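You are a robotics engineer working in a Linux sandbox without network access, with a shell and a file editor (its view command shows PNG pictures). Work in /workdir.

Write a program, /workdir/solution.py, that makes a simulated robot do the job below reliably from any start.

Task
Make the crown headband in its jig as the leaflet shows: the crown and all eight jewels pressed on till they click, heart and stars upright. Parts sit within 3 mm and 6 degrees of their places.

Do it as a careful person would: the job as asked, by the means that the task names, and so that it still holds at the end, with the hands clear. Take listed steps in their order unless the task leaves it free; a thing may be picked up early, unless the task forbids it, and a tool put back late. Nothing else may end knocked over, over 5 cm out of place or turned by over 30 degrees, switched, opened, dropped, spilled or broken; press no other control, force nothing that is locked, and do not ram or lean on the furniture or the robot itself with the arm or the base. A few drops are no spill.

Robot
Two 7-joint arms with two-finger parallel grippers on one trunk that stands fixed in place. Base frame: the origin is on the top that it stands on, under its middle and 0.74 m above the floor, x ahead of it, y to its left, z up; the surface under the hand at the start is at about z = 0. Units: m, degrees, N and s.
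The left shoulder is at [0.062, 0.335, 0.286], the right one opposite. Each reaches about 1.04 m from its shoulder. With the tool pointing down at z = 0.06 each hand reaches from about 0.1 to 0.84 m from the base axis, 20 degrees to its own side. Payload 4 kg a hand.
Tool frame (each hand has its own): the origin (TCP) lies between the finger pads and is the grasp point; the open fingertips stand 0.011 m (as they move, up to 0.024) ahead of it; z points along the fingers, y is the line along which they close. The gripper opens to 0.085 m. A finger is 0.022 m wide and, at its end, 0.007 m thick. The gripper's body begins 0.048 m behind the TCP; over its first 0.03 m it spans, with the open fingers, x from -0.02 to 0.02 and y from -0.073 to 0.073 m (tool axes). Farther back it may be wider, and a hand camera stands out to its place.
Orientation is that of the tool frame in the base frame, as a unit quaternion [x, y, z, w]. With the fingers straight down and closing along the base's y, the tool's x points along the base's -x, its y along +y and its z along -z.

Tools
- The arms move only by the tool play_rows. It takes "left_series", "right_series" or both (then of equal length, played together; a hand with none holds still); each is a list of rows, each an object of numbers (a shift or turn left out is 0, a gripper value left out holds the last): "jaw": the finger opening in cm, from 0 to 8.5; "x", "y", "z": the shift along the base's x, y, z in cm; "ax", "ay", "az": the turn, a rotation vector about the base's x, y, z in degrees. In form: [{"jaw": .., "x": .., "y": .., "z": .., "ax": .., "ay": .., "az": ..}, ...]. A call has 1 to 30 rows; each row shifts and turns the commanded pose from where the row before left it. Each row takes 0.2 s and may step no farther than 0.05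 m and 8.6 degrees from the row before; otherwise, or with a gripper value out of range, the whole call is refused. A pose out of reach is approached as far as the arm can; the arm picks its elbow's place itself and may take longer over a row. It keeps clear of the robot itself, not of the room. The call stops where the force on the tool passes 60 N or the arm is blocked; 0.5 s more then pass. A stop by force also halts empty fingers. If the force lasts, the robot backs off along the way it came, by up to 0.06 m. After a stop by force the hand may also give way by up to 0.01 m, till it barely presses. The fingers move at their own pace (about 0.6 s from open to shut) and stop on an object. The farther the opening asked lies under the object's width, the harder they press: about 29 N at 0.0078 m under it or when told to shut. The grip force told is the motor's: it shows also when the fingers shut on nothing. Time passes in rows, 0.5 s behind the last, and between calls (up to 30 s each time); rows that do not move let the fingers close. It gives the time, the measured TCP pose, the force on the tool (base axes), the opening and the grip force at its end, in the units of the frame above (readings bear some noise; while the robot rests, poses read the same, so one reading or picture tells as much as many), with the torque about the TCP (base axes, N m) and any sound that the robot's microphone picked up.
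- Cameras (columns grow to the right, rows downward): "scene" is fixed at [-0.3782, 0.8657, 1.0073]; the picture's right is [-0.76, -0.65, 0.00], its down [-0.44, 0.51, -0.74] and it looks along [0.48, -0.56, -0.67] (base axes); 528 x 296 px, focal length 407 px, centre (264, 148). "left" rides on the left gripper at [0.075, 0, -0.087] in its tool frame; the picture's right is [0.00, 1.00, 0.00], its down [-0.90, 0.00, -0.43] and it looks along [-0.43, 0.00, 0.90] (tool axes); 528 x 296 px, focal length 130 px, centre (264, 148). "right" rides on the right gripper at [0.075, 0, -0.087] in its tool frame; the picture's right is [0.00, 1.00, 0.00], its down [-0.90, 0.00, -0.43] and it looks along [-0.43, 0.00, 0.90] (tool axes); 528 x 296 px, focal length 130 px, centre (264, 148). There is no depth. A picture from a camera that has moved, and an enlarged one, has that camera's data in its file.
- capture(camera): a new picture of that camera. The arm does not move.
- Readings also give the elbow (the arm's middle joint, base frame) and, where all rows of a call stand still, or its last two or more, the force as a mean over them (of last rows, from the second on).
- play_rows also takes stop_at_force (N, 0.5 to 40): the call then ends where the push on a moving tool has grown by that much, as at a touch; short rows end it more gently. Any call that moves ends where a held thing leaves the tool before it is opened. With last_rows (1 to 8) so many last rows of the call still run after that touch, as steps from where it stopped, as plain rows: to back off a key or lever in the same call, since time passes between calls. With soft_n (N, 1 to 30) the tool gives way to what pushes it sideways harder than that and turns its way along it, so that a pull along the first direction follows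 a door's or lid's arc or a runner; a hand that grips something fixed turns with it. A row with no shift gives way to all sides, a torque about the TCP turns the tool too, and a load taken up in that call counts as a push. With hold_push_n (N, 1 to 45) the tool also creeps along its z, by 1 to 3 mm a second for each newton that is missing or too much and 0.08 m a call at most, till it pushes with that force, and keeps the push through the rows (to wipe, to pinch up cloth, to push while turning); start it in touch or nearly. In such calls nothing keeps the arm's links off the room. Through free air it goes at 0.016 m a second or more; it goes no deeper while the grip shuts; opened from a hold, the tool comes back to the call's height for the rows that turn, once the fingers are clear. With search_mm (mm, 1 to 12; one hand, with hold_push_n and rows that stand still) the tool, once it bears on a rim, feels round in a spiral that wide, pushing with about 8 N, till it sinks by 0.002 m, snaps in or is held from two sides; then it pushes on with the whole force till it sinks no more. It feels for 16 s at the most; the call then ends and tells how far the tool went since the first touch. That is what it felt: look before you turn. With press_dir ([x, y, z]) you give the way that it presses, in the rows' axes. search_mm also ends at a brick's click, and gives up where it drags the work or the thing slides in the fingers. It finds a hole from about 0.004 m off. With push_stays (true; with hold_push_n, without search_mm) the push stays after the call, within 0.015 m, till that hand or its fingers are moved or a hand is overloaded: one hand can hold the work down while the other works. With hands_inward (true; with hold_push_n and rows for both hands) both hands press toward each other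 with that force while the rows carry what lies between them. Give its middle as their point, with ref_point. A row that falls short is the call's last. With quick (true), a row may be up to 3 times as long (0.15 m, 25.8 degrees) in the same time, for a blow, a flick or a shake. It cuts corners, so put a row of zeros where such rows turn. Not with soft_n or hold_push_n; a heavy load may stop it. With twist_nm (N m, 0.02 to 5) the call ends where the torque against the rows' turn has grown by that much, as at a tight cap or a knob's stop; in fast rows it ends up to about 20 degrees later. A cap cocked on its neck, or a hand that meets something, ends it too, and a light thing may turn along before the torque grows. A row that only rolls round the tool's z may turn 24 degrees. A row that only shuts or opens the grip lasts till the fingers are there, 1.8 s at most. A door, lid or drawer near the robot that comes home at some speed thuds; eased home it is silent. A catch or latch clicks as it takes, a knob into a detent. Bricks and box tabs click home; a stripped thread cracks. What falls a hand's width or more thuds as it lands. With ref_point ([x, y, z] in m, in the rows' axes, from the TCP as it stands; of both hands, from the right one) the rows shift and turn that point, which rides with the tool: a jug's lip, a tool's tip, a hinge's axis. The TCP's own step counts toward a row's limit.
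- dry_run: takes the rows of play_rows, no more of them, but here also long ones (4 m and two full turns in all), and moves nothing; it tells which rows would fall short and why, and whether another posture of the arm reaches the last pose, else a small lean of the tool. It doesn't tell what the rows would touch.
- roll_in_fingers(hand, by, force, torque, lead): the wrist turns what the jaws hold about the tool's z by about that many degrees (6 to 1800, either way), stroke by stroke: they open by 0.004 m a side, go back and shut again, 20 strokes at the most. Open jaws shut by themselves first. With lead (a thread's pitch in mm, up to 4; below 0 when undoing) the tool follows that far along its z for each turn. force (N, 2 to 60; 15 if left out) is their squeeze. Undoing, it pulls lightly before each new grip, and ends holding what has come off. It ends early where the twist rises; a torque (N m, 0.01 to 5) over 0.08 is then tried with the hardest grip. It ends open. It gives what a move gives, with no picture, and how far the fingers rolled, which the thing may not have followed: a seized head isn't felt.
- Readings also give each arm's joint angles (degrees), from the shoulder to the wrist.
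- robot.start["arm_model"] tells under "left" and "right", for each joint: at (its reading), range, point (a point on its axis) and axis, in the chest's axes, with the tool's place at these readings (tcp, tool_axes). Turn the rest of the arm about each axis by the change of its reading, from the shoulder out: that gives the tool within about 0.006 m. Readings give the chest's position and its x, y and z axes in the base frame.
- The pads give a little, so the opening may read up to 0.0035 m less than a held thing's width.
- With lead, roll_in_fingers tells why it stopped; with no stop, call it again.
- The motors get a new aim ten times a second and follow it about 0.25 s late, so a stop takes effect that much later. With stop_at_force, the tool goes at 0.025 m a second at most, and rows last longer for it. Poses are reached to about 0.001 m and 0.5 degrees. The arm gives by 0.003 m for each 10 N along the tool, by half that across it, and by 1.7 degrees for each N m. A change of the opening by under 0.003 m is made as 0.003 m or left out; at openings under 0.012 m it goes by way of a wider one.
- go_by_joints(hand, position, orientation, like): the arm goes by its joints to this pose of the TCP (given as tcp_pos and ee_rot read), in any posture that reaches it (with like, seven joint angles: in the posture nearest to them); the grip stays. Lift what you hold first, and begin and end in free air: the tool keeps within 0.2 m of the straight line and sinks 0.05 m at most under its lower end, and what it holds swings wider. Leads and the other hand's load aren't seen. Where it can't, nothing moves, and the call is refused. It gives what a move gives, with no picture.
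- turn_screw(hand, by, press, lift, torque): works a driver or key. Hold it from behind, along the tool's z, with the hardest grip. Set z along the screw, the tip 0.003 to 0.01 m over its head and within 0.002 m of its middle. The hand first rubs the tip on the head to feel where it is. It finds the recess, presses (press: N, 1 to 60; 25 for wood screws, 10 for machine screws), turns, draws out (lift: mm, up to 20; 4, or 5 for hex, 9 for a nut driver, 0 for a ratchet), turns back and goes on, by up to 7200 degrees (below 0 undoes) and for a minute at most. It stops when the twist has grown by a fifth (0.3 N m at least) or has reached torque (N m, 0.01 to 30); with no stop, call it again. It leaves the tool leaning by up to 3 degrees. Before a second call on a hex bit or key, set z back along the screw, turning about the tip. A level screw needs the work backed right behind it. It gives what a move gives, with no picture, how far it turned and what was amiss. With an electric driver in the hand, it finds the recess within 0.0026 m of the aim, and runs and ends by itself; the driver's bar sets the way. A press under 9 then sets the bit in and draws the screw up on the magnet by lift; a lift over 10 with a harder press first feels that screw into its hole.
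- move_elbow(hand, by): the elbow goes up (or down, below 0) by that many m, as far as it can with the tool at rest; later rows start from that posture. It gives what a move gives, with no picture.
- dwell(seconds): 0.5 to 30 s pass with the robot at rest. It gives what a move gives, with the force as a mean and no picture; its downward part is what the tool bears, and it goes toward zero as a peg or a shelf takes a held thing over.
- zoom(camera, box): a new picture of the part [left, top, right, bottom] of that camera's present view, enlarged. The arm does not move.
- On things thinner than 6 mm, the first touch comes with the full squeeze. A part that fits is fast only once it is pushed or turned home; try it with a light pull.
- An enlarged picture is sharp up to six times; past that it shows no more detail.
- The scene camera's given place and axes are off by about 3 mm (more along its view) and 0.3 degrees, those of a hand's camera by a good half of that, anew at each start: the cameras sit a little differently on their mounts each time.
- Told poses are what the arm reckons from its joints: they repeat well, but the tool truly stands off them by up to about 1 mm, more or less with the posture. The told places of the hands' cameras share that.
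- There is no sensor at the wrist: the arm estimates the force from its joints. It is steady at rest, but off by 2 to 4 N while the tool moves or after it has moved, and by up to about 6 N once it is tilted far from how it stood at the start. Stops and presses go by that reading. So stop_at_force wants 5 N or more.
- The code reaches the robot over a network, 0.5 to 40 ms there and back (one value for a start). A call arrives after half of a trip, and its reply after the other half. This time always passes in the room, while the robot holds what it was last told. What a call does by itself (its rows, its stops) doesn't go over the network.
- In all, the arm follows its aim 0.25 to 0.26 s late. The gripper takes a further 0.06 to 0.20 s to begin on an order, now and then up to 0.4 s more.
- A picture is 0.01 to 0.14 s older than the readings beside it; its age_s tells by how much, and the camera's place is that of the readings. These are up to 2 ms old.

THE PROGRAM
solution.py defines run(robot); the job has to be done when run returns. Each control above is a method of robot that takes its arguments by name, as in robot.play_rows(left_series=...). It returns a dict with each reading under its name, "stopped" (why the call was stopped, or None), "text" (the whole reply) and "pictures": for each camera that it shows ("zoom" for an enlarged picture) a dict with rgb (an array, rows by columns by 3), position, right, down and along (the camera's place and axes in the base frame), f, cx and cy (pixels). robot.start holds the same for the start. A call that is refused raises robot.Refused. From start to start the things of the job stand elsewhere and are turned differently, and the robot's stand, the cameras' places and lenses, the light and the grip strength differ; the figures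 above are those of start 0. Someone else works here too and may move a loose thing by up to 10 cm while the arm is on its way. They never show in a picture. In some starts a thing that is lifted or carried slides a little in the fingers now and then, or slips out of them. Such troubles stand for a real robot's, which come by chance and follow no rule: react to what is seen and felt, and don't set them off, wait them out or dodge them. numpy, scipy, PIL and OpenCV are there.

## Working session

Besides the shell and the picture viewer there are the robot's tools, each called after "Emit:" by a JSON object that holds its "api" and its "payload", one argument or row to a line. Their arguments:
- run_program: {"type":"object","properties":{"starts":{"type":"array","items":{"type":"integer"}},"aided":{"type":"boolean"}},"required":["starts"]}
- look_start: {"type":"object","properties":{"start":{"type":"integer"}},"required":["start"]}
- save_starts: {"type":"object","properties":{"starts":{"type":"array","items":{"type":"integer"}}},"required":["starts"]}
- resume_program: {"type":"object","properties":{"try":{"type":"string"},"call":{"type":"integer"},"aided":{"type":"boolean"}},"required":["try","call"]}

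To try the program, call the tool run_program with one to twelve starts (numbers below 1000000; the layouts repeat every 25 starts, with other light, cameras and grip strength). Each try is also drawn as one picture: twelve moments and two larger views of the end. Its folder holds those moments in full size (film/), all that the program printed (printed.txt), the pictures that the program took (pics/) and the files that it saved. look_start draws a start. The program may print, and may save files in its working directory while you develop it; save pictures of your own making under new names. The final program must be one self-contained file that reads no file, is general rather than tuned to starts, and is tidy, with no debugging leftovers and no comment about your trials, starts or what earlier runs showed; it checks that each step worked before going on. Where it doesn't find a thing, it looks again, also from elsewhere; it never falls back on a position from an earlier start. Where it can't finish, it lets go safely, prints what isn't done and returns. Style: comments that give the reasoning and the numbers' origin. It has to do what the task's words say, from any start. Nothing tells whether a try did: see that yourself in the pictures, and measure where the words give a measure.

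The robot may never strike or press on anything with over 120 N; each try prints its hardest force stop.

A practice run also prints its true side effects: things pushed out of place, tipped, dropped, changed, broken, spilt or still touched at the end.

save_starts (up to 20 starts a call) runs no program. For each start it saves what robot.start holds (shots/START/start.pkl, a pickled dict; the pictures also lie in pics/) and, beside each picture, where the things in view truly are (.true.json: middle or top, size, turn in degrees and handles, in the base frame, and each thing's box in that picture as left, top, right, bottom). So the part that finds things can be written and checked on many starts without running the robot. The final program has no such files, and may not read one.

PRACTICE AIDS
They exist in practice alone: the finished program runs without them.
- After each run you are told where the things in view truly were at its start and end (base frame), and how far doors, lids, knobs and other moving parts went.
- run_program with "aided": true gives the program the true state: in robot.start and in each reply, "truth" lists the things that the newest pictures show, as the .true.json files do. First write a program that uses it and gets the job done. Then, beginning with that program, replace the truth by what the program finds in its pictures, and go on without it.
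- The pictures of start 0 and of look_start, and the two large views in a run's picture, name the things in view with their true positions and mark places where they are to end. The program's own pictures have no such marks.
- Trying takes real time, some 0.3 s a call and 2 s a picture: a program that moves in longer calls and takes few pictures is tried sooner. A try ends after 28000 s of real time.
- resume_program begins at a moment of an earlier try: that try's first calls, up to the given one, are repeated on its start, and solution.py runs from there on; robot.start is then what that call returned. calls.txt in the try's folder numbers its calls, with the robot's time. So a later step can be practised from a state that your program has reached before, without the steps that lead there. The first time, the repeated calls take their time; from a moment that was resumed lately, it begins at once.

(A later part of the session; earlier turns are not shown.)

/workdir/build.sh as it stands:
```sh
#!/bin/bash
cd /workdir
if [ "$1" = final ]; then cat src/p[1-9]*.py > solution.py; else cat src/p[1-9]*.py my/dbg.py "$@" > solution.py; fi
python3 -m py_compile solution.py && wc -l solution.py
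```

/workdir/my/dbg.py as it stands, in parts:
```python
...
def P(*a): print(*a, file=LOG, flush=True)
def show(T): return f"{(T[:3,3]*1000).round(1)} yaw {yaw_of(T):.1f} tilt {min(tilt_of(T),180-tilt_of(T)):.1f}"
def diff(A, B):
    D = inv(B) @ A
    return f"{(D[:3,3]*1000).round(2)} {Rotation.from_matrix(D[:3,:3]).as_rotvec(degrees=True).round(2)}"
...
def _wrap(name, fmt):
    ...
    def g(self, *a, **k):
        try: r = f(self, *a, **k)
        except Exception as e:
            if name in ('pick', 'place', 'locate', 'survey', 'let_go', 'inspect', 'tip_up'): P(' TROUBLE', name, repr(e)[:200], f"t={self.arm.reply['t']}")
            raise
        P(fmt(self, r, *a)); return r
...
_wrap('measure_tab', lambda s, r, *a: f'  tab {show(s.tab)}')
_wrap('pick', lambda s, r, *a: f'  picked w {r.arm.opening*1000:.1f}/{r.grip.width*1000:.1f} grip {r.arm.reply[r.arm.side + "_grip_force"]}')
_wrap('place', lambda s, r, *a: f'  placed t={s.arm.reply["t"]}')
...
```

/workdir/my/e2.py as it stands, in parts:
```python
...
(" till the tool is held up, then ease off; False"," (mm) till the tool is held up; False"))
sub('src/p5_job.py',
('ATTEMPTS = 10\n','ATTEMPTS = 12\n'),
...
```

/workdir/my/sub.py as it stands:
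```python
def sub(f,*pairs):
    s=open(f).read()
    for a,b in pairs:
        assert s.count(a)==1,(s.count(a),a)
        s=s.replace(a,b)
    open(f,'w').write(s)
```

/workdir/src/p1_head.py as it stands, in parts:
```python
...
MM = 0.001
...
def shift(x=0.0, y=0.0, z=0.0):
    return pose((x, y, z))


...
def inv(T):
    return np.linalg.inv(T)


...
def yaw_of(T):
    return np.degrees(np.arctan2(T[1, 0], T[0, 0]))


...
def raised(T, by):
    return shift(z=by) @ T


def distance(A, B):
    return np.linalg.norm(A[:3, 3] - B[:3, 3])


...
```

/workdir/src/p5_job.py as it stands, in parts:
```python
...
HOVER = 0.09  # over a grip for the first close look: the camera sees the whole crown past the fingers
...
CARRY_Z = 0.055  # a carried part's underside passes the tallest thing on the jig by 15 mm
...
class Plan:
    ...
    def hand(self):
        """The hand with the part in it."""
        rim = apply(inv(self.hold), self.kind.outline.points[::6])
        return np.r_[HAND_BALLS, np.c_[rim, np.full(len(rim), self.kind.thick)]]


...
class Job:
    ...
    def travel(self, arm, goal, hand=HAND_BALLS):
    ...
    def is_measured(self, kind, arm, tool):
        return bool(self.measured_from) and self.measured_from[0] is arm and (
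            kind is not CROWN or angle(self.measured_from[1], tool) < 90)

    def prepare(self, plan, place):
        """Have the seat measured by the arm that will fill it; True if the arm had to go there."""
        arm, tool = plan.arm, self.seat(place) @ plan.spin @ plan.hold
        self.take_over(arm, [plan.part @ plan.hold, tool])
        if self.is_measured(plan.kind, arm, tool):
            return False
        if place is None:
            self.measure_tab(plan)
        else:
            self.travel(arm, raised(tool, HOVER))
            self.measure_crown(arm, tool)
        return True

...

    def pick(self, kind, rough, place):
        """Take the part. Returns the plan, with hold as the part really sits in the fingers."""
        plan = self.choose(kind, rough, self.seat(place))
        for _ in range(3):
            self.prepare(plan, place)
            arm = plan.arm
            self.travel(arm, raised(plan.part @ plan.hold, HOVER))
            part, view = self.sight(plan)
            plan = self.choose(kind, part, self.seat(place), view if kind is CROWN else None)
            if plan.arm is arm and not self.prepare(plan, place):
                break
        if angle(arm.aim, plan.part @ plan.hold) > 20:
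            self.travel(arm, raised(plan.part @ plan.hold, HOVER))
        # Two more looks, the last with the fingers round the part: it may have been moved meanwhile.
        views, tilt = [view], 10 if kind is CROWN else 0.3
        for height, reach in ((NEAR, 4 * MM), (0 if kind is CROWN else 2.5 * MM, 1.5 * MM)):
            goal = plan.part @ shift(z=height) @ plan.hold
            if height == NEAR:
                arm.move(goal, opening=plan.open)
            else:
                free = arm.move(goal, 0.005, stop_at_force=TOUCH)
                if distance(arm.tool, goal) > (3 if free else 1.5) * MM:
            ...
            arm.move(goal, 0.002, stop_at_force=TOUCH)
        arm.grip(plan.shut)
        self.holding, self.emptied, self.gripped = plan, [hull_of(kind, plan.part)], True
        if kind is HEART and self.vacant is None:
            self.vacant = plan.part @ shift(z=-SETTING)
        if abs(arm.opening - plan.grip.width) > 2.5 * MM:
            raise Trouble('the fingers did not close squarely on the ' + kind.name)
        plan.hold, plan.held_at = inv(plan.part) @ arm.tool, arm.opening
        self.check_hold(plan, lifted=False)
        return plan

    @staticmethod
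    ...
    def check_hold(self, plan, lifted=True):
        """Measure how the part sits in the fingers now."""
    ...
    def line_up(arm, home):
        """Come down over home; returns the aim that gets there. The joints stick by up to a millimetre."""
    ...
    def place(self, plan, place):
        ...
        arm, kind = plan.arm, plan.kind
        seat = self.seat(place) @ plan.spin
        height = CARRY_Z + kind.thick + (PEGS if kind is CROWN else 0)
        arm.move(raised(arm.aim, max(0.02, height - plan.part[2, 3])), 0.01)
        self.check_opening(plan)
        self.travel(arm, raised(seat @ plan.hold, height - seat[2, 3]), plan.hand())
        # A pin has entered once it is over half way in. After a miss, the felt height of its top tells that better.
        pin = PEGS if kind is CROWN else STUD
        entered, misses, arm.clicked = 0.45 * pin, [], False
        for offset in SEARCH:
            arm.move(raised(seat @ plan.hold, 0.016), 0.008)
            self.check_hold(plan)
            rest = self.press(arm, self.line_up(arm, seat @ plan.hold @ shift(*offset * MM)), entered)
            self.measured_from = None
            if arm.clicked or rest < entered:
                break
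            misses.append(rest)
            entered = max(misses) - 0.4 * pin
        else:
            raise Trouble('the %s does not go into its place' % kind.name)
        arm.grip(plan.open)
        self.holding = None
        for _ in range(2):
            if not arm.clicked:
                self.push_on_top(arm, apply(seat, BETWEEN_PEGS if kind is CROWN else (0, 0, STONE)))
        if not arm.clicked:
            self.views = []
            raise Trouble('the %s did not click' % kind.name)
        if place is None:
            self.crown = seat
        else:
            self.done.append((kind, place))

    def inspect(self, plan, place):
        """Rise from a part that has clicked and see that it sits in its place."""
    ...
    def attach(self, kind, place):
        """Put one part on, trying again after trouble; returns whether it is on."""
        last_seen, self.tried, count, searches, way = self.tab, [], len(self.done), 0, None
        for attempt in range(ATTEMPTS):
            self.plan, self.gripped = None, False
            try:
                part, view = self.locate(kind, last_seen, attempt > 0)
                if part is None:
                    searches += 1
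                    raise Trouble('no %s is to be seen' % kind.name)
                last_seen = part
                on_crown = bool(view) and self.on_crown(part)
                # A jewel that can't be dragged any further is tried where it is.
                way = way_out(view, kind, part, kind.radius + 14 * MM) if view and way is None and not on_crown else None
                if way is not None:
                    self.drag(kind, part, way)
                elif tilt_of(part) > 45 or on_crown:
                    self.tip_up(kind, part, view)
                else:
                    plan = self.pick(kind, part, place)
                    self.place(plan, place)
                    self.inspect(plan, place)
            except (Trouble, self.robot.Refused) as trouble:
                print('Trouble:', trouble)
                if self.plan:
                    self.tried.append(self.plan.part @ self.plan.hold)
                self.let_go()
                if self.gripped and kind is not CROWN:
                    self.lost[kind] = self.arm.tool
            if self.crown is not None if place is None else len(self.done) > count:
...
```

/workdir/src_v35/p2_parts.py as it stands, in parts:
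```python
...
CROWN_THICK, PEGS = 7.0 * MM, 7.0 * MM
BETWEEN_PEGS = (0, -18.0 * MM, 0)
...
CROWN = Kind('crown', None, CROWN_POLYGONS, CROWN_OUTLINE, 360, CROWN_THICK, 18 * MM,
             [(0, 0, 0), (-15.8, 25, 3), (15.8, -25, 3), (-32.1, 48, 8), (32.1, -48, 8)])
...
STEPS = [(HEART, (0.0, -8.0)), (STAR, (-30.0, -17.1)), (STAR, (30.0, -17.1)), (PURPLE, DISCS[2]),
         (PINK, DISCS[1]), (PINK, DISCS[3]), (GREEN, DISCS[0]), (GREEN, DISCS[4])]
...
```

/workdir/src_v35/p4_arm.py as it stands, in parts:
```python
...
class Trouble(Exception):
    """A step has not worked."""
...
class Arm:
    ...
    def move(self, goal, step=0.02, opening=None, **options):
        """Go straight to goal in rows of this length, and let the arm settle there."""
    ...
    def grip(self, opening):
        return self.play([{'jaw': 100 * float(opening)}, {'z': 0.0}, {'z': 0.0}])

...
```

```bash
cd /workdir; diff my/drop2.py my/drop3.py; sed -i 's/^SEED, PDROP = .*/SEED, PDROP = 5, 0.5/' my/drop2.py; ./build.sh my/drop2.py
```

```text
16,19c16,18
<         if rng.uniform() < PDROP:
<             T = arm.aim.copy(); T[:2, 3] += rng.uniform(0, 0.9) * (goal - T)[:2, 3]; T[2, 3] += rng.uniform(0, 0.01)
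<             for lean in rng.permutation([-25, 25]).tolist() + [0]:
<                 if (s := self.strain(arm, T @ turn('y', lean))) and s[0] < 20: T = T @ turn('y', lean); break
---
>         if rng.uniform() < PDROP or not self.done:
>             T = arm.aim.copy(); T[:2, 3] += rng.uniform(0.93, 1.0) * (goal - T)[:2, 3]; T[2, 3] += rng.uniform(0, 0.01)
>             T[:3, :3] = goal[:3, :3]
21c20
<             arm.play([{'jaw': 4.0, 'x': float(rng.uniform(-.6, .6)), 'y': float(rng.uniform(-.6, .6))}] * 2); arm.aim = arm.tool
---
>             arm.play([{'jaw': 4.0, 'x': float(rng.uniform(-.4, .4)), 'y': float(rng.uniform(-.4, .4))}] * 2); arm.aim = arm.tool
1836 solution.py
```

Emit:
{"api": "run_program", "payload": {
  "starts": [148,11,0,24],
  "aided": true
}}

```text
start 148: the program ran to its end; ended at 885 s after 771 calls; force stops 0; side effects: none; picture: runs/039_start148/film.png
truly, at the start (base frame, m): gold crown middle [0.177, -0.107, 0.007], turned 50.0 degrees; red heart jewel middle [0.337, -0.495, 0.01], turned 6.0 degrees; blue star jewel middle [0.306, -0.43, 0.01], turned -5.0 degrees; blue star jewel middle [0.369, -0.557, 0.01], turned -39.0 degrees; pink round jewel middle [0.384, -0.51, 0.01], turned -10.0 degrees; purple round jewel middle [0.353, -0.447, 0.01], turned -19.0 degrees; pink round jewel middle [0.321, -0.541, 0.01], turned 1.0 degrees; green round jewel middle [0.4, -0.463, 0.01], turned -19.0 degrees; leaflet middle [0.494, -0.12, 0.133], turned -53.0 degrees; jewel tray middle [0.337, -0.494, 0.005], turned -19.0 degrees; pink headband middle [0.211, -0.284, 0.016], turned -45.0 degrees
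truly, at the end (base frame, m): gold crown middle [0.269, -0.232, 0.023], turned -47.0 degrees; red heart jewel middle [0.261, -0.239, 0.033], turned -46.0 degrees; blue star jewel middle [0.235, -0.221, 0.033], turned 26.0 degrees; blue star jewel middle [0.277, -0.267, 0.033], turned -119.0 degrees; green round jewel middle [0.313, -0.273, 0.033], turned 24.0 degrees; pink round jewel middle [0.307, -0.24, 0.033], turned 62.0 degrees; purple round jewel middle [0.295, -0.207, 0.033], turned 22.0 degrees; pink round jewel middle [0.264, -0.193, 0.033], turned 61.0 degrees; green round jewel middle [0.232, -0.185, 0.033], turned 24.0 degrees; pink headband middle [0.211, -0.285, 0.016], turned -47.0 degrees; leaflet middle [0.494, -0.12, 0.133], turned -53.0 degrees; jewel tray middle [0.335, -0.498, 0.005], turned -19.0 degrees
Trouble: the hand was stopped on its way
Trouble: the hand was stopped on its way
Trouble: the hand was stopped on its way
The crown and all eight jewels have clicked into their places.

start 11: the program ran to its end; ended at 1260 s after 1151 calls; force stops 0; side effects: none; picture: runs/039_start11/film.png
truly, at the start (base frame, m): gold crown middle [0.124, -0.185, 0.013], turned 5.0 degrees; red heart jewel middle [0.441, -0.525, 0.01], turned -9.0 degrees; blue star jewel middle [0.429, -0.454, 0.01], turned -20.0 degrees; blue star jewel middle [0.456, -0.593, 0.01], turned -54.0 degrees; green round jewel middle [0.372, -0.537, 0.01], turned -34.0 degrees; pink round jewel middle [0.483, -0.553, 0.01], turned -25.0 degrees; purple round jewel middle [0.47, -0.483, 0.01], turned -34.0 degrees; pink round jewel middle [0.413, -0.566, 0.01], turned -14.0 degrees; green round jewel middle [0.511, -0.511, 0.01],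 turned -34.0 degrees; leaflet middle [0.478, -0.203, 0.133], turned -47.0 degrees; jewel tray middle [0.442, -0.524, 0.005], turned -34.0 degrees; pink headband middle [0.246, -0.32, 0.016], turned -45.0 degrees
truly, at the end (base frame, m): gold crown middle [0.304, -0.266, 0.023], turned -48.0 degrees; red heart jewel middle [0.296, -0.274, 0.033], turned -48.0 degrees; blue star jewel middle [0.269, -0.256, 0.033], turned 24.0 degrees; blue star jewel middle [0.31, -0.3, 0.033], turned 26.0 degrees; green round jewel middle [0.347, -0.308, 0.033], turned -156.0 degrees; pink round jewel middle [0.342, -0.275, 0.033], turned 168.0 degrees; purple round jewel middle [0.33, -0.242, 0.033], turned -7.0 degrees; pink round jewel middle [0.298, -0.228, 0.033], turned 59.0 degrees; green round jewel middle [0.266, -0.219, 0.033], turned -119.0 degrees; pink headband middle [0.246, -0.32, 0.016], turned -47.0 degrees; leaflet middle [0.478, -0.203, 0.133], turned -47.0 degrees; jewel tray middle [0.439, -0.52, 0.005], turned -36.0 degrees
Trouble: the hand was stopped on its way
Trouble: the hand was stopped on its way
Trouble: the blue star has moved
Trouble: the hand was stopped on its way
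Trouble: the hand was stopped on its way
Trouble: the hand was stopped on its way
Trouble: the hand was stopped on its way
The crown and all eight jewels have clicked into their places.

start 0: the program ran to its end; ended at 243 s after 173 calls; force stops 0; side effects: none; picture: runs/039_start0/film.png
truly, at the start (base frame, m): gold crown middle [0.283, 0.426, 0.007], turned -109.0 degrees; blue star jewel middle [0.229, -0.02, 0.01], turned -46.0 degrees; pink round jewel middle [0.235, -0.132, 0.01], turned -51.0 degrees; purple round jewel middle [0.254, -0.064, 0.01], turned -60.0 degrees; green round jewel middle [0.279, -0.107, 0.01], turned -60.0 degrees; leaflet middle [0.486, 0.293, 0.133], turned -88.0 degrees; jewel tray middle [0.21, -0.089, 0.005], turned -60.0 degrees
truly, at the end (base frame, m): gold crown middle [0.225, 0.199, 0.025], turned -90.0 degrees; red heart jewel middle [0.21, -0.09, 0.01], turned -35.0 degrees; blue star jewel middle [0.229, -0.02, 0.01], turned -46.0 degrees; green round jewel middle [0.142, -0.071, 0.01], turned -60.0 degrees; pink round jewel middle [0.235, -0.132, 0.01], turned -51.0 degrees; purple round jewel middle [0.254, -0.064, 0.01], turned -60.0 degrees; green round jewel middle [0.279, -0.107, 0.01], turned -60.0 degrees; pink headband middle [0.146, 0.2, 0.016], turned -90.0 degrees; leaflet middle [0.486, 0.293, 0.133], turned -88.0 degrees; jewel tray middle [0.21, -0.089, 0.005], turned -60.0 degrees
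Trouble: the crown has slipped in the fingers, or out of them
Trouble: the band's tab was not made out
Trouble: the band's tab was not made out
Trouble: the band's tab was not made out
Trouble: the band's tab was not made out
Trouble: the band's tab was not made out
Trouble: the band's tab was not made out
Trouble: the band's tab was not made out
Trouble: the band's tab was not made out
Trouble: the band's tab was not made out
Trouble: the band's tab was not made out
Trouble: the band's tab was not made out
Trouble: the band's tab was not made out
Trouble: the band's tab was not made out
Trouble: the band's tab was not made out
Trouble: the band's tab was not made out
Not done: crown, red heart, blue star, blue star, purple round jewel, pink round jewel, pink round jewel, green round jewel, green round jewel

start 24: the program ran to its end; ended at 985 s after 888 calls; force stops 0; side effects: none; picture: runs/039_start24/film.png
truly, at the start (base frame, m): gold crown middle [0.098, -0.184, 0.017], turned -56.0 degrees; red heart jewel middle [0.391, -0.525, 0.01], turned -24.0 degrees; blue star jewel middle [0.397, -0.453, 0.01], turned -35.0 degrees; blue star jewel middle [0.387, -0.595, 0.01], turned -69.0 degrees; green round jewel middle [0.321, -0.519, 0.01], turned -49.0 degrees; pink round jewel middle [0.424, -0.562, 0.01], turned -40.0 degrees; purple round jewel middle [0.429, -0.492, 0.01], turned -49.0 degrees; pink round jewel middle [0.353, -0.557, 0.01], turned -29.0 degrees; green round jewel middle [0.462, -0.53, 0.01], turned -49.0 degrees; leaflet middle [0.384, -0.053, 0.133], turned -37.0 degrees; jewel tray middle [0.391, -0.524, 0.005], turned -49.0 degrees; pink headband middle [0.246, -0.32, 0.016], turned -45.0 degrees
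truly, at the end (base frame, m): gold crown middle [0.302, -0.264, 0.023], turned -46.0 degrees; red heart jewel middle [0.295, -0.271, 0.033], turned -45.0 degrees; blue star jewel middle [0.311, -0.298, 0.033], turned -45.0 degrees; blue star jewel middle [0.269, -0.255, 0.033], turned -47.0 degrees; green round jewel middle [0.263, -0.218, 0.033], turned 170.0 degrees; pink round jewel middle [0.341, -0.271, 0.033], turned -45.0 degrees; purple round jewel middle [0.328, -0.239, 0.033], turned -9.0 degrees; pink round jewel middle [0.296, -0.225, 0.033], turned 26.0 degrees; green round jewel middle [0.347, -0.304, 0.033], turned -9.0 degrees; pink headband middle [0.246, -0.319, 0.016], turned -46.0 degrees; leaflet middle [0.384, -0.053, 0.133], turned -37.0 degrees; jewel tray middle [0.387, -0.521, 0.005], turned -49.0 degrees
Trouble: the hand was stopped on its way
Trouble: the hand was stopped on its way
Trouble: the hand was stopped on its way
Trouble: the hand was stopped on its way
The crown and all eight jewels have clicked into their places.
```

```bash
cd /workdir; head -48 runs/039_start0/log.txt | cut -c1-250; ls runs/039_start0/pics | sed -n 1,60p | tr '\n' ' '
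```

```text
survey leaflet [389. 292.   0.] yaw -88.0 tilt 0.0 tab [210. 198.  20.] yaw -90.0 tilt 0.0 mounts ['[-0.5   0.03 -2.53] [-0.11 -0.1   0.03]', '[ 1.9   0.24 -0.58] [-0.13 -0.09 -0.  ]']
== crown t=7.6 [278. 422.  18.] yaw -110.0 tilt 0.0 
  plan right across 1 tool [268.7 396.5  31.4] yaw 54.2 tilt 12.0 spin 0 gap [67, 45]
  tab [206.8 199.8  20.4] yaw -90.0 tilt 0.0
   match 0.78 [282. 426.  18.] yaw -108.0 tilt 0.0
   fit#0 sight crown n=1 q=0.97 d=[-0.14  0.05 -6.88] [-4.32 -0.28 -1.12] | [282.1 426.1  11.1] yaw -109.1 tilt 4.3
   fit#1 sight crown n=1 q=0.97 d=[-5.27  2.44 -6.88] [-4.32 -0.36  0.88] | [282.1 426.1  11.1] yaw -109.1 tilt 4.3
  plan right across 1 tool [274.2 400.2  24.7] yaw 54.3 tilt 11.3 spin 0 gap [62, 45]
   fit#2 pick crown n=2 q=0.91 d=[ 0.    0.09 -0.02] [-0.27  0.12  0.04] | [282.2 426.1  11.1] yaw -109.1 tilt 4.6
   fit#3 pick crown n=1 q=0.87 d=[-0.03  0.13  0.06] [-0.04  0.01  0.06] | [282.3 426.1  11.1] yaw -109.0 tilt 4.6
   fit#4 pick crown n=3 q=0.89 d=[-0.02  0.02  0.14] [-0.23  0.09 -0.01] | [282.2 426.1  11.2] yaw -109.1 tilt 4.8
   fit#5 pick crown n=1 q=0.91 d=[-0.12  0.03  0.2 ] [-0.04  0.06  0.02] | [282.3 426.2  11.4] yaw -109.1 tilt 4.9
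   fit#6 check_hold crown n=2 q=0.96 d=[-1.67 -0.64  0.33] [-0.58  0.96 -0.39] | [282.2 427.9  11.6] yaw -109.6 tilt 5.5
  picked w 65.3/66.1 grip 27.1
   fit#7 check_hold crown n=2 q=0.91 d=[ 0.1  -0.11 -0.49] [-0.04 -0.53  0.16] | [224.5 199.8  42.7] yaw -89.7 tilt 0.6
    home [224.8 172.4  43.1] q [ 70.7  41.   -1.7 102.3   3.   24.6   0.5]
      aim 46.1 at [224.6 172.5  45.1] F [ 0.1 -1.6  2.2] w 65.3 
      aim 44.6 at [223.7 173.6  47.3] F [-1.2 -1.8  5.8] w 58.1 
      aim 47.3 at [224.1 172.7  47.2] F [-2.3 -1.2  4.3] w 58.1 
    PRESS False [-0.7  0.3  4.1]
 TROUBLE place Trouble('the crown has slipped in the fingers, or out of them') t=63.3
  let go
== crown t=80.8 [226.8 191.8  18. ] yaw -90.0 tilt 0.0 
  plan right across 0 tool [235.3 191.8  26.9] yaw 90.0 tilt 0.0 spin 0 gap [44, 43]
 TROUBLE pick Trouble("the band's tab was not made out") t=95.0
  let go
== crown t=97.1 [226.8 191.8  18. ] yaw -90.0 tilt 0.0 
  plan right across 2 tool [227.1 217.9  29.5] yaw 105.8 tilt 0.0 spin 0 gap [48, 48]
 TROUBLE pick Trouble("the band's tab was not made out") t=100.5
  let go
== crown t=102.7 [226.8 191.8  18. ] yaw -90.0 tilt 0.0 
  plan right across 1 tool [227.1 165.7  29.5] yaw 74.2 tilt 0.0 spin 0 gap [38, 37]
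 TROUBLE pick Trouble("the band's tab was not made out") t=107.2
  let go
== crown t=109.3 [226.8 191.8  18. ] yaw -90.0 tilt 0.0 
  plan right across 2 tool [227.1 217.9  29.5] yaw -74.2 tilt 0.0 spin 0 gap [48, 48]
 TROUBLE pick Trouble("the band's tab was not made out") t=120.0
  let go
== crown t=122.0 [226.8 191.8  18. ] yaw -90.0 tilt 0.0 
  plan right across 0 tool [235.3 191.5  28. ] yaw -90.0 tilt 6.0 spin 0 gap [38, 37]
 TROUBLE pick Trouble("the band's tab was not made out") t=125.7
  let go
== crown t=127.8 [226.8 191.8  18. ] yaw -90.0 tilt 0.0 
  plan right across 4 tool [214.3 240.6  31. ] yaw -57.9 tilt 0.0 spin 0 gap [51, 51]
 TROUBLE pick Trouble("the band's tab was not made out") t=132.2
  let go
== crown t=134.3 [226.8 191.8  18. ] yaw -90.0 tilt 0.0 
  plan right across 3 tool [214.3 143.   31. ] yaw 57.9 tilt 0.0 spin 0 gap [38, 39]
000_left.json 000_left.png 000_right.json 000_right.png 000_scene.json 000_scene.png 006_zoom.json 006_zoom.png 007_zoom.json 007_zoom.png 008_left.json 008_left.png 009_right.json 009_right.png 010_zoom.json 010_zoom.png 011_zoom.json 011_zoom.png 020_zoom.json 020_zoom.png 022_zoom.json 022_zoom.png 024_zoom.json 024_zoom.png 029_right.json 029_right.png 030_zoom.json 030_zoom.png 031_zoom.json 031_zoom.png 033_zoom.json 033_zoom.png 036_zoom.json 036_zoom.png 038_zoom.json 038_zoom.png 039_zoom.json 039_zoom.png 045_zoom.json 045_zoom.png 046_zoom.json 046_zoom.png 066_left.json 066_left.png 067_zoom.json 067_zoom.png 073_zoom.json 073_zoom.png 076_zoom.json 076_zoom.png 081_zoom.json 081_zoom.png 084_zoom.json 084_zoom.png 090_zoom.json 090_zoom.png 092_zoom.json 092_zoom.png 098_zoom.json 098_zoom.png 
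```

View /workdir/runs/039_start0/film.png

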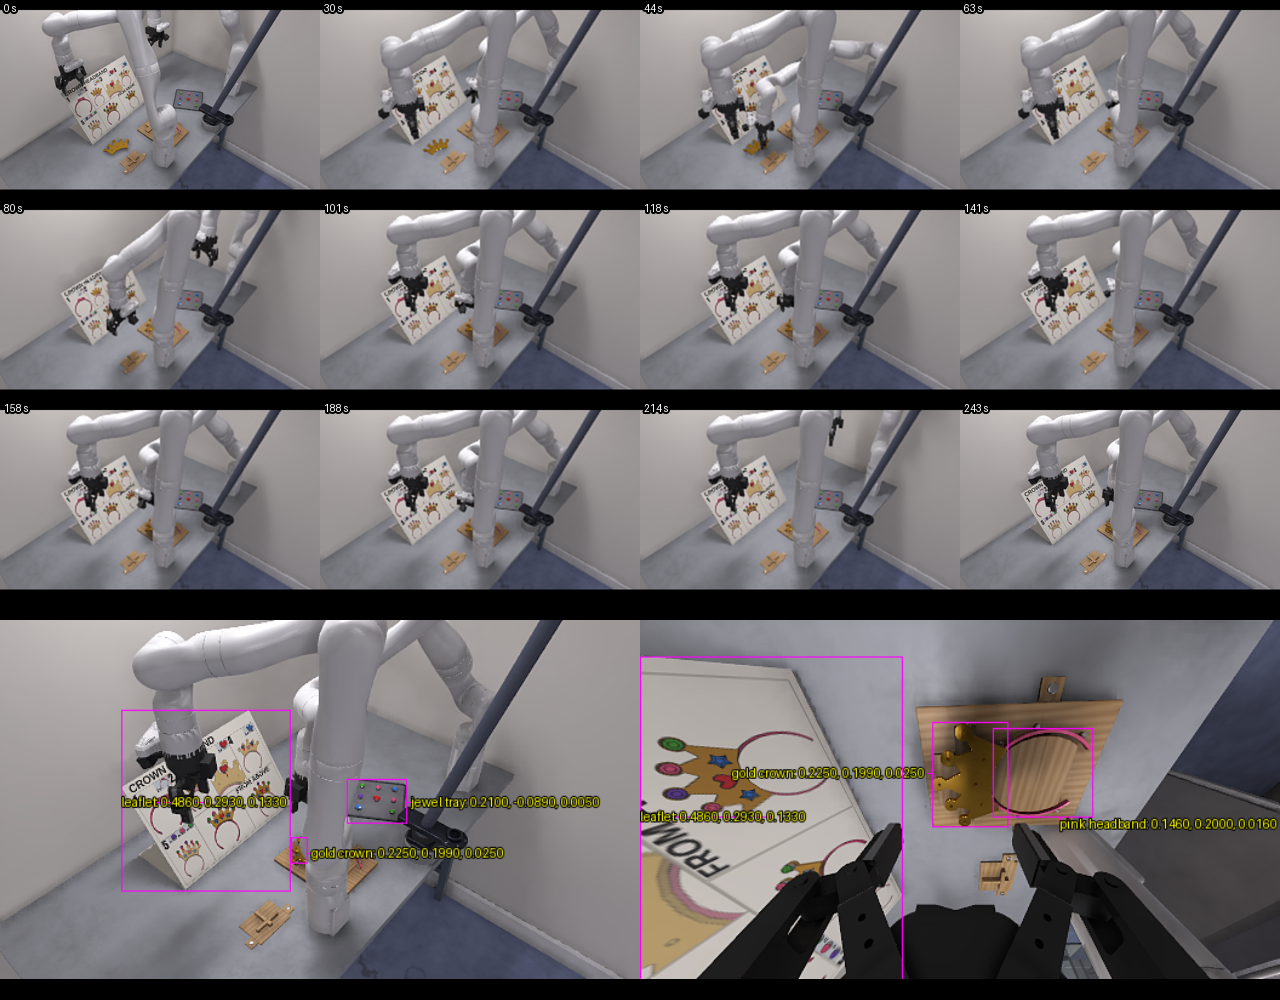

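```bash
cd /workdir; cat > /tmp/e5.py <<'EOF'
import sys; sys.path.insert(0,'my')
from sub import sub
sub('src/p5_job.py',
("""        if self.is_measured(plan.kind, arm, tool):
            return False
""","""        # A crown that has slipped out may cover the tab; the earlier measure has to do then.
        if self.is_measured(plan.kind, arm, tool) or (place is None and distance(plan.part, self.tab) < 0.09):
            return False
"""),
('''    def pick(self, kind, rough, place):
        """Take the part. Returns the plan, with hold as the part really sits in the fingers."""
''','''    def approach(self, kind, rough, place):
        """Get over the part and measure it. Returns the plan for it, and the picture."""
'''),
("""            self.travel(arm, raised(plan.part @ plan.hold, HOVER))
        # Two more looks, the last with the fingers round the part: it may have been moved meanwhile.
""",'''            self.travel(arm, raised(plan.part @ plan.hold, HOVER))
        return plan, view

    def pick(self, plan, view):
        """Take the part, and set the plan's hold to how it really sits in the fingers."""
        arm, kind = plan.arm, plan.kind
        # Two more looks, the last with the fingers round the part: it may have been moved meanwhile.
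'''),
("""        self.check_hold(plan, lifted=False)
        return plan
""","""        self.check_hold(plan, lifted=False)
"""),
("""        entered, misses, arm.clicked = 0.45 * pin, [], False
""","""        entered, misses = 0.45 * pin, []
"""),
("""        self.holding = None
        for _ in range(2):
            if not arm.clicked:
""",'''        self.holding = None

    def is_in_holes(self, crown):
        """Whether the pegs have entered. On top of the tab they would hold the crown 7 mm up."""
        pegs = shift(*BETWEEN_PEGS)
        return distance(crown @ pegs, self.seat(None) @ pegs) < 4.5 * MM and abs(yaw_of(inv(self.tab) @ crown)) < 6

    def secure(self, plan, place):
        """See to it that a part on its seat has clicked."""
        arm, kind, seat = plan.arm, plan.kind, self.seat(place) @ plan.spin
        for _ in range(2):
            if not arm.clicked:
'''),
("""        last_seen, self.tried, count, searches, way = self.tab, [], len(self.done), 0, None
""","""        last_seen, self.tried, count, searches, way, nested = self.tab, [], len(self.done), 0, None, False
"""),
("""                    plan = self.pick(kind, part, place)
                    self.place(plan, place)
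""","""                    plan, view = self.approach(kind, part, place)
                    # A crown that has slipped into its holes only needs a push. If that fails, it is set anew.
                    nested, plan.arm.clicked = kind is CROWN and not nested and self.is_in_holes(plan.part), False
                    if not nested:
                        self.pick(plan, view)
                        self.place(plan, place)
                    self.secure(plan, place)
"""))
sub('my/dbg.py',
("""_wrap('pick', lambda s, r, *a: f'  picked w {r.arm.opening*1000:.1f}/{r.grip.width*1000:.1f} grip {r.arm.reply[r.arm.side + "_grip_force"]}')""",
"""_wrap('pick', lambda s, _, r, *a: f'  picked w {r.arm.opening*1000:.1f}/{r.grip.width*1000:.1f} grip {r.arm.reply[r.arm.side + "_grip_force"]}')
_wrap('approach', lambda s, r, *a: f'  over {show(r[0].part)}')
_wrap('secure', lambda s, r, *a: f'  secured')
_wrap('is_in_holes', lambda s, r, c: f'  in holes {r} {diff(c @ shift(*BETWEEN_PEGS), s.seat(None) @ shift(*BETWEEN_PEGS))}')"""),
("('pick', 'place', 'locate'", "('approach', 'secure', 'pick', 'place', 'locate'"))
EOF
python3 /tmp/e5.py; cat > my/drop4.py <<'EOF'

# ---- practice harness: let the crown fall near its seat ----
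def truth_of(job):
    out = []
    for side in ('left', 'right'):
        r = job.robot.capture(camera=side); tr = r.get('truth', []); tr = tr['things'] if isinstance(tr, dict) else tr
        out += [(t['name'][:6], tuple(t['centre']), t['tilt']) for t in tr if 'crown' in t['name'] or 'band' in t['name']]
    return sorted(set(out))
_place = Job.place; STATE = {}
def place(self, plan, place):
    if not STATE:
        STATE['rng'] = np.random.default_rng(int(self.robot.start['pictures']['left']['rgb'].sum()) % 100000 + SEED); STATE['n'] = 0
    rng = STATE['rng']; STATE['n'] += 1
    if STATE['n'] > DROPS: return _place(self, plan, place)
    arm, seat = plan.arm, self.seat(place) @ plan.spin
    height = CARRY_Z + plan.kind.thick + PEGS
    arm.move(raised(arm.aim, max(0.02, height - plan.part[2, 3])), 0.01)
    mode = rng.choice(MODES)
    off = rng.normal(0, 0.02, 2) * (mode == 0)
    self.travel(arm, shift(*off) @ raised(seat @ plan.hold, height - seat[2, 3]), plan.hand())
    if mode >= 2:
        arm.move(raised(seat @ plan.hold, 0.016), 0.008); self.check_hold(plan)
    if mode == 3:
        self.line_up(arm, seat @ plan.hold); arm.move(raised(arm.aim, -0.003), 0.002)
    arm.grip(plan.open); self.measured_from = None; P('DROP mode', mode, truth_of(self)); print('mode', mode, truth_of(self))
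    self.holding = None
    raise Trouble('the hand was stopped on its way')
Job.place = place
STEPS_ALL = list(STEPS)
_att = Job.attach
def attach(self, kind, place):
    return _att(self, kind, place) if kind is CROWN else False
Job.attach = attach
SEED, DROPS, MODES = 0, 2, [0, 0, 1, 2, 3]
EOF
./build.sh my/drop4.py; sed -n '/def approach/,/def pick/p' src/p5_job.py
```

```text
1851 solution.py
    def approach(self, kind, rough, place):
        """Get over the part and measure it. Returns the plan for it, and the picture."""
        plan = self.choose(kind, rough, self.seat(place))
        for _ in range(3):
            self.prepare(plan, place)
            arm = plan.arm
            self.travel(arm, raised(plan.part @ plan.hold, HOVER))
            part, view = self.sight(plan)
            plan = self.choose(kind, part, self.seat(place), view if kind is CROWN else None)
            if plan.arm is arm and not self.prepare(plan, place):
                break
        if angle(arm.aim, plan.part @ plan.hold) > 20:
            self.travel(arm, raised(plan.part @ plan.hold, HOVER))
        return plan, view

    def pick(self, plan, view):
```

Emit:
{"api": "run_program", "payload": {
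  "starts": [0,1,2,3,5,9,13,16],
  "aided": true
}}

```text
start 0: the program ran to its end; ended at 110 s after 82 calls; force stops 0; side effects: none; picture: runs/040_start0/film.png
truly, at the start (base frame, m): gold crown middle [0.283, 0.426, 0.007], turned -109.0 degrees; blue star jewel middle [0.229, -0.02, 0.01], turned -46.0 degrees; pink round jewel middle [0.235, -0.132, 0.01], turned -51.0 degrees; purple round jewel middle [0.254, -0.064, 0.01], turned -60.0 degrees; green round jewel middle [0.279, -0.107, 0.01], turned -60.0 degrees; leaflet middle [0.486, 0.293, 0.133], turned -88.0 degrees; jewel tray middle [0.21, -0.089, 0.005], turned -60.0 degrees
truly, at the end (base frame, m): gold crown middle [0.226, 0.2, 0.023], turned -90.0 degrees; red heart jewel middle [0.21, -0.09, 0.01], turned -35.0 degrees; blue star jewel middle [0.229, -0.02, 0.01], turned -46.0 degrees; blue star jewel middle [0.193, -0.157, 0.01], turned -80.0 degrees; green round jewel middle [0.142, -0.071, 0.01], turned -60.0 degrees; pink round jewel middle [0.235, -0.132, 0.01], turned -51.0 degrees; purple round jewel middle [0.254, -0.064, 0.01], turned -60.0 degrees; green round jewel middle [0.279, -0.107, 0.01], turned -60.0 degrees; pink headband middle [0.147, 0.2, 0.016], turned -90.0 degrees; leaflet middle [0.486, 0.293, 0.133], turned -88.0 degrees; jewel tray middle [0.21, -0.089, 0.005], turned -60.0 degrees
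mode 3 [('gold c', (0.226, 0.2, 0.025), 0), ('pink h', (0.147, 0.2, 0.016), 0)]
Trouble: the hand was stopped on its way
Not done: red heart, blue star, blue star, purple round jewel, pink round jewel, pink round jewel, green round jewel, green round jewel

start 1: the program ran to its end; ended at 165 s after 145 calls; force stops 0; side effects: none; picture: runs/040_start1/film.png
truly, at the start (base frame, m): gold crown middle [0.161, -0.157, 0.008], turned 65.0 degrees; red heart jewel middle [0.414, -0.499, 0.01], turned -49.0 degrees; blue star jewel middle [0.449, -0.435, 0.01], turned -60.0 degrees; blue star jewel middle [0.382, -0.56, 0.01], turned -94.0 degrees; green round jewel middle [0.352, -0.464, 0.01], turned -74.0 degrees; pink round jewel middle [0.428, -0.546, 0.01], turned -65.0 degrees; purple round jewel middle [0.462, -0.484, 0.01], turned -74.0 degrees; pink round jewel middle [0.366, -0.512, 0.01], turned -54.0 degrees; green round jewel middle [0.476, -0.532, 0.01], turned -74.0 degrees; leaflet middle [0.544, -0.16, 0.133], turned -57.0 degrees; jewel tray middle [0.414, -0.498, 0.005], turned -74.0 degrees; pink headband middle [0.246, -0.32, 0.016], turned -45.0 degrees
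truly, at the end (base frame, m): gold crown middle [0.3, -0.263, 0.023], turned -45.0 degrees; red heart jewel middle [0.414, -0.499, 0.01], turned -49.0 degrees; blue star jewel middle [0.449, -0.435, 0.01], turned -60.0 degrees; blue star jewel middle [0.382, -0.56, 0.01], turned -94.0 degrees; green round jewel middle [0.352, -0.464, 0.01], turned -74.0 degrees; pink round jewel middle [0.428, -0.546, 0.01], turned -65.0 degrees; purple round jewel middle [0.462, -0.484, 0.01], turned -74.0 degrees; pink round jewel middle [0.366, -0.512, 0.01], turned -54.0 degrees; green round jewel middle [0.476, -0.532, 0.01], turned -74.0 degrees; pink headband middle [0.245, -0.319, 0.016], turned -44.0 degrees; leaflet middle [0.544, -0.16, 0.133], turned -57.0 degrees; jewel tray middle [0.414, -0.498, 0.005], turned -74.0 degrees
Trouble: something is in the way of the hand at the crown
mode 1 [('gold c', (0.305, -0.267, 0.027), 6), ('pink h', (0.245, -0.319, 0.016), 0)]
Trouble: the hand was stopped on its way
mode 2 [('gold c', (0.303, -0.262, 0.027), 6), ('pink h', (0.245, -0.319, 0.016), 0)]
Trouble: the hand was stopped on its way
Not done: red heart, blue star, blue star, purple round jewel, pink round jewel, pink round jewel, green round jewel, green round jewel

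start 2: the program ran to its end; ended at 106 s after 83 calls; force stops 0; side effects: none; picture: runs/040_start2/film.png
truly, at the start (base frame, m): gold crown middle [0.13, 0.114, 0.016], turned -22.0 degrees; red heart jewel middle [0.223, -0.292, 0.01], turned -61.0 degrees; blue star jewel middle [0.271, -0.238, 0.01], turned -72.0 degrees; blue star jewel middle [0.179, -0.346, 0.01], turned -106.0 degrees; green round jewel middle [0.171, -0.246, 0.01], turned -86.0 degrees; pink round jewel middle [0.228, -0.342, 0.01], turned -77.0 degrees; purple round jewel middle [0.274, -0.288, 0.01], turned -86.0 degrees; pink round jewel middle [0.174, -0.295, 0.01], turned -66.0 degrees; green round jewel middle [0.278, -0.338, 0.01], turned -86.0 degrees; leaflet middle [0.487, -0.086, 0.133], turned -94.0 degrees; pink headband middle [0.148, -0.1, 0.016], turned -90.0 degrees; jewel tray middle [0.224, -0.292, 0.005], turned -86.0 degrees
truly, at the end (base frame, m): gold crown middle [0.225, -0.1, 0.023], turned -90.0 degrees; red heart jewel middle [0.223, -0.292, 0.01], turned -61.0 degrees; blue star jewel middle [0.271, -0.238, 0.01], turned -72.0 degrees; blue star jewel middle [0.179, -0.346, 0.01], turned -106.0 degrees; green round jewel middle [0.171, -0.246, 0.01], turned -86.0 degrees; pink headband middle [0.146, -0.1, 0.016], turned -90.0 degrees; jewel tray middle [0.224, -0.292, 0.005], turned -86.0 degrees; leaflet middle [0.487, -0.086, 0.133], turned -94.0 degrees
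mode 1 [('gold c', (0.225, -0.1, 0.025), 0), ('pink h', (0.146, -0.1, 0.016), 0)]
Trouble: the hand was stopped on its way
Not done: red heart, blue star, blue star, purple round jewel, pink round jewel, pink round jewel, green round jewel, green round jewel

start 3: the program ran to its end; ended at 85 s after 75 calls; force stops 0; side effects: none; picture: runs/040_start3/film.png
truly, at the start (base frame, m): gold crown middle [0.216, 0.278, 0.011], turned -55.0 degrees; red heart jewel middle [0.161, -0.144, 0.01], turned -60.0 degrees; blue star jewel middle [0.209, -0.089, 0.01], turned -71.0 degrees; blue star jewel middle [0.118, -0.198, 0.01], turned -105.0 degrees; pink round jewel middle [0.167, -0.194, 0.01], turned -76.0 degrees; purple round jewel middle [0.212, -0.139, 0.01], turned -85.0 degrees; green round jewel middle [0.216, -0.189, 0.01], turned -85.0 degrees; leaflet middle [0.473, 0.051, 0.133], turned -83.0 degrees; pink headband middle [0.148, 0.1, 0.016], turned -90.0 degrees
truly, at the end (base frame, m): gold crown middle [0.227, 0.1, 0.023], turned -90.0 degrees; red heart jewel middle [0.161, -0.144, 0.01], turned -60.0 degrees; blue star jewel middle [0.209, -0.089, 0.01], turned -71.0 degrees; blue star jewel middle [0.118, -0.198, 0.01], turned -105.0 degrees; green round jewel middle [0.108, -0.098, 0.01], turned -85.0 degrees; pink round jewel middle [0.113, -0.148, 0.01], turned -65.0 degrees; pink headband middle [0.148, 0.1, 0.016], turned -90.0 degrees; leaflet middle [0.473, 0.051, 0.133], turned -83.0 degrees; jewel tray middle [0.162, -0.144, 0.005], turned -85.0 degrees
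mode 3 [('gold c', (0.227, 0.1, 0.025), 0), ('pink h', (0.148, 0.1, 0.016), 0)]
Trouble: the hand was stopped on its way
Not done: red heart, blue star, blue star, purple round jewel, pink round jewel, pink round jewel, green round jewel, green round jewel

start 5: the program ran to its end; ended at 184 s after 149 calls; force stops 0; side effects: none; picture: runs/040_start5/film.png
truly, at the start (base frame, m): gold crown middle [0.095, -0.177, 0.017], turned 137.0 degrees; red heart jewel middle [0.353, -0.561, 0.01], turned -16.0 degrees; blue star jewel middle [0.35, -0.489, 0.01], turned -27.0 degrees; blue star jewel middle [0.359, -0.63, 0.01], turned -61.0 degrees; green round jewel middle [0.283, -0.565, 0.01], turned -41.0 degrees; pink round jewel middle [0.391, -0.593, 0.01], turned -32.0 degrees; purple round jewel middle [0.387, -0.523, 0.01], turned -41.0 degrees; pink round jewel middle [0.321, -0.598, 0.01], turned -21.0 degrees; green round jewel middle [0.424, -0.556, 0.01], turned -41.0 degrees; leaflet middle [0.497, -0.171, 0.133], turned -43.0 degrees; jewel tray middle [0.354, -0.56, 0.005], turned -41.0 degrees; pink headband middle [0.246, -0.32, 0.016], turned -45.0 degrees
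truly, at the end (base frame, m): gold crown middle [0.302, -0.264, 0.023], turned -45.0 degrees; red heart jewel middle [0.353, -0.561, 0.01], turned -16.0 degrees; blue star jewel middle [0.35, -0.489, 0.01], turned -27.0 degrees; purple round jewel middle [0.387, -0.523, 0.01], turned -41.0 degrees; pink headband middle [0.246, -0.32, 0.016], turned -45.0 degrees; leaflet middle [0.497, -0.171, 0.133], turned -43.0 degrees; jewel tray middle [0.354, -0.56, 0.005], turned -41.0 degrees
Trouble: it found no way there; nothing moved
mode 1 [('gold c', (0.303, -0.259, 0.027), 6), ('pink h', (0.246, -0.32, 0.016), 0)]
Trouble: the hand was stopped on its way
mode 2 [('gold c', (0.305, -0.262, 0.027), 6), ('pink h', (0.246, -0.319, 0.016), 0)]
Trouble: the hand was stopped on its way
Not done: red heart, blue star, blue star, purple round jewel, pink round jewel, pink round jewel, green round jewel, green round jewel

start 9: the program ran to its end; ended at 126 s after 88 calls; force stops 0; side effects: none; picture: runs/040_start9/film.png
truly, at the start (base frame, m): gold crown middle [0.113, -0.138, 0.019], turned 122.0 degrees; red heart jewel middle [0.364, -0.524, 0.01], turned 7.0 degrees; blue star jewel middle [0.332, -0.459, 0.01], turned -4.0 degrees; blue star jewel middle [0.397, -0.585, 0.01], turned -38.0 degrees; green round jewel middle [0.301, -0.555, 0.01], turned -18.0 degrees; pink round jewel middle [0.412, -0.538, 0.01], turned -9.0 degrees; purple round jewel middle [0.38, -0.475, 0.01], turned -18.0 degrees; pink round jewel middle [0.349, -0.571, 0.01], turned 2.0 degrees; green round jewel middle [0.427, -0.491, 0.01], turned -18.0 degrees; leaflet middle [0.356, -0.063, 0.133], turned -40.0 degrees; jewel tray middle [0.364,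 -0.523, 0.005], turned -18.0 degrees; pink headband middle [0.246, -0.32, 0.016], turned -45.0 degrees
truly, at the end (base frame, m): gold crown middle [0.302, -0.264, 0.023], turned -45.0 degrees; red heart jewel middle [0.364, -0.524, 0.01], turned 7.0 degrees; blue star jewel middle [0.332, -0.459, 0.01], turned -4.0 degrees; blue star jewel middle [0.397, -0.585, 0.01], turned -38.0 degrees; green round jewel middle [0.301, -0.555, 0.01], turned -18.0 degrees; pink round jewel middle [0.412, -0.538, 0.01], turned -9.0 degrees; purple round jewel middle [0.38, -0.475, 0.01], turned -18.0 degrees; green round jewel middle [0.427, -0.491, 0.01], turned -18.0 degrees; pink headband middle [0.246, -0.32, 0.016], turned -45.0 degrees; leaflet middle [0.356, -0.063, 0.133], turned -40.0 degrees; jewel tray middle [0.364, -0.523, 0.005], turned -18.0 degrees
mode 2 [('gold c', (0.302, -0.264, 0.025), 0), ('pink h', (0.246, -0.32, 0.016), 0)]
Trouble: the hand was stopped on its way
Not done: red heart, blue star, blue star, purple round jewel, pink round jewel, pink round jewel, green round jewel, green round jewel

start 13: the program ran to its end; ended at 90 s after 70 calls; force stops 0; side effects: none; picture: runs/040_start13/film.png
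truly, at the start (base frame, m): gold crown middle [0.146, -0.056, 0.007], turned 82.0 degrees; red heart jewel middle [0.393, -0.476, 0.01], turned -6.0 degrees; blue star jewel middle [0.376, -0.406, 0.01], turned -17.0 degrees; blue star jewel middle [0.411, -0.543, 0.01], turned -51.0 degrees; green round jewel middle [0.324, -0.492, 0.01], turned -31.0 degrees; pink round jewel middle [0.436, -0.501, 0.01], turned -22.0 degrees; purple round jewel middle [0.419, -0.433, 0.01], turned -31.0 degrees; pink round jewel middle [0.367, -0.518, 0.01], turned -11.0 degrees; green round jewel middle [0.461, -0.458, 0.01], turned -31.0 degrees; leaflet middle [0.48, -0.102, 0.133], turned -46.0 degrees; jewel tray middle [0.393, -0.475, 0.005], turned -31.0 degrees; pink headband middle [0.211, -0.284, 0.016], turned -45.0 degrees
truly, at the end (base frame, m): gold crown middle [0.266, -0.23, 0.023], turned -45.0 degrees; red heart jewel middle [0.393, -0.476, 0.01], turned -6.0 degrees; blue star jewel middle [0.376, -0.406, 0.01], turned -17.0 degrees; blue star jewel middle [0.411, -0.543, 0.01], turned -51.0 degrees; green round jewel middle [0.324, -0.492, 0.01], turned -31.0 degrees; pink round jewel middle [0.436, -0.501, 0.01], turned -22.0 degrees; purple round jewel middle [0.419, -0.433, 0.01], turned -31.0 degrees; pink round jewel middle [0.367, -0.518, 0.01], turned -11.0 degrees; green round jewel middle [0.461, -0.458, 0.01], turned -31.0 degrees; pink headband middle [0.21, -0.285, 0.016], turned -45.0 degrees; leaflet middle [0.48, -0.102, 0.133], turned -46.0 degrees; jewel tray middle [0.393, -0.475, 0.005], turned -31.0 degrees
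mode 1 [('gold c', (0.266, -0.23, 0.025), 0), ('pink h', (0.21, -0.286, 0.016), 0)]
Trouble: the hand was stopped on its way
Not done: red heart, blue star, blue star, purple round jewel, pink round jewel, pink round jewel, green round jewel, green round jewel

start 16: the program ran to its end; ended at 120 s after 109 calls; force stops 0; side effects: none; picture: runs/040_start16/film.png
truly, at the start (base frame, m): gold crown middle [0.233, 0.253, 0.007], turned 8.0 degrees; red heart jewel middle [0.158, -0.125, 0.01], turned -67.0 degrees; blue star jewel middle [0.212, -0.077, 0.01], turned -78.0 degrees; blue star jewel middle [0.108, -0.173, 0.01], turned -112.0 degrees; purple round jewel middle [0.209, -0.127, 0.01], turned -92.0 degrees; pink round jewel middle [0.109, -0.123, 0.01], turned -72.0 degrees; green round jewel middle [0.207, -0.177, 0.01], turned -92.0 degrees; leaflet middle [0.468, 0.145, 0.133], turned -78.0 degrees; pink headband middle [0.148, 0.1, 0.016], turned -90.0 degrees; jewel tray middle [0.159, -0.125, 0.005], turned -92.0 degrees
truly, at the end (base frame, m): gold crown middle [0.226, 0.1, 0.023], turned -90.0 degrees; red heart jewel middle [0.158, -0.125, 0.01], turned -67.0 degrees; blue star jewel middle [0.212, -0.077, 0.01], turned -78.0 degrees; blue star jewel middle [0.108, -0.173, 0.01], turned -112.0 degrees; purple round jewel middle [0.209, -0.127, 0.01], turned -92.0 degrees; pink round jewel middle [0.109, -0.123, 0.01], turned -72.0 degrees; pink headband middle [0.147, 0.1, 0.016], turned -90.0 degrees; leaflet middle [0.468, 0.145, 0.133], turned -78.0 degrees; jewel tray middle [0.159, -0.125, 0.005], turned -92.0 degrees
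mode 0 [('gold c', (0.222, 0.121, 0.027), 5), ('pink h', (0.148, 0.1, 0.016), 0)]
Trouble: the hand was stopped on its way
mode 0 [('gold c', (0.221, 0.066, 0.023), 0), ('pink h', (0.147, 0.1, 0.016), 0)]
Trouble: the hand was stopped on its way
Not done: red heart, blue star, blue star, purple round jewel, pink round jewel, pink round jewel, green round jewel, green round jewel
```

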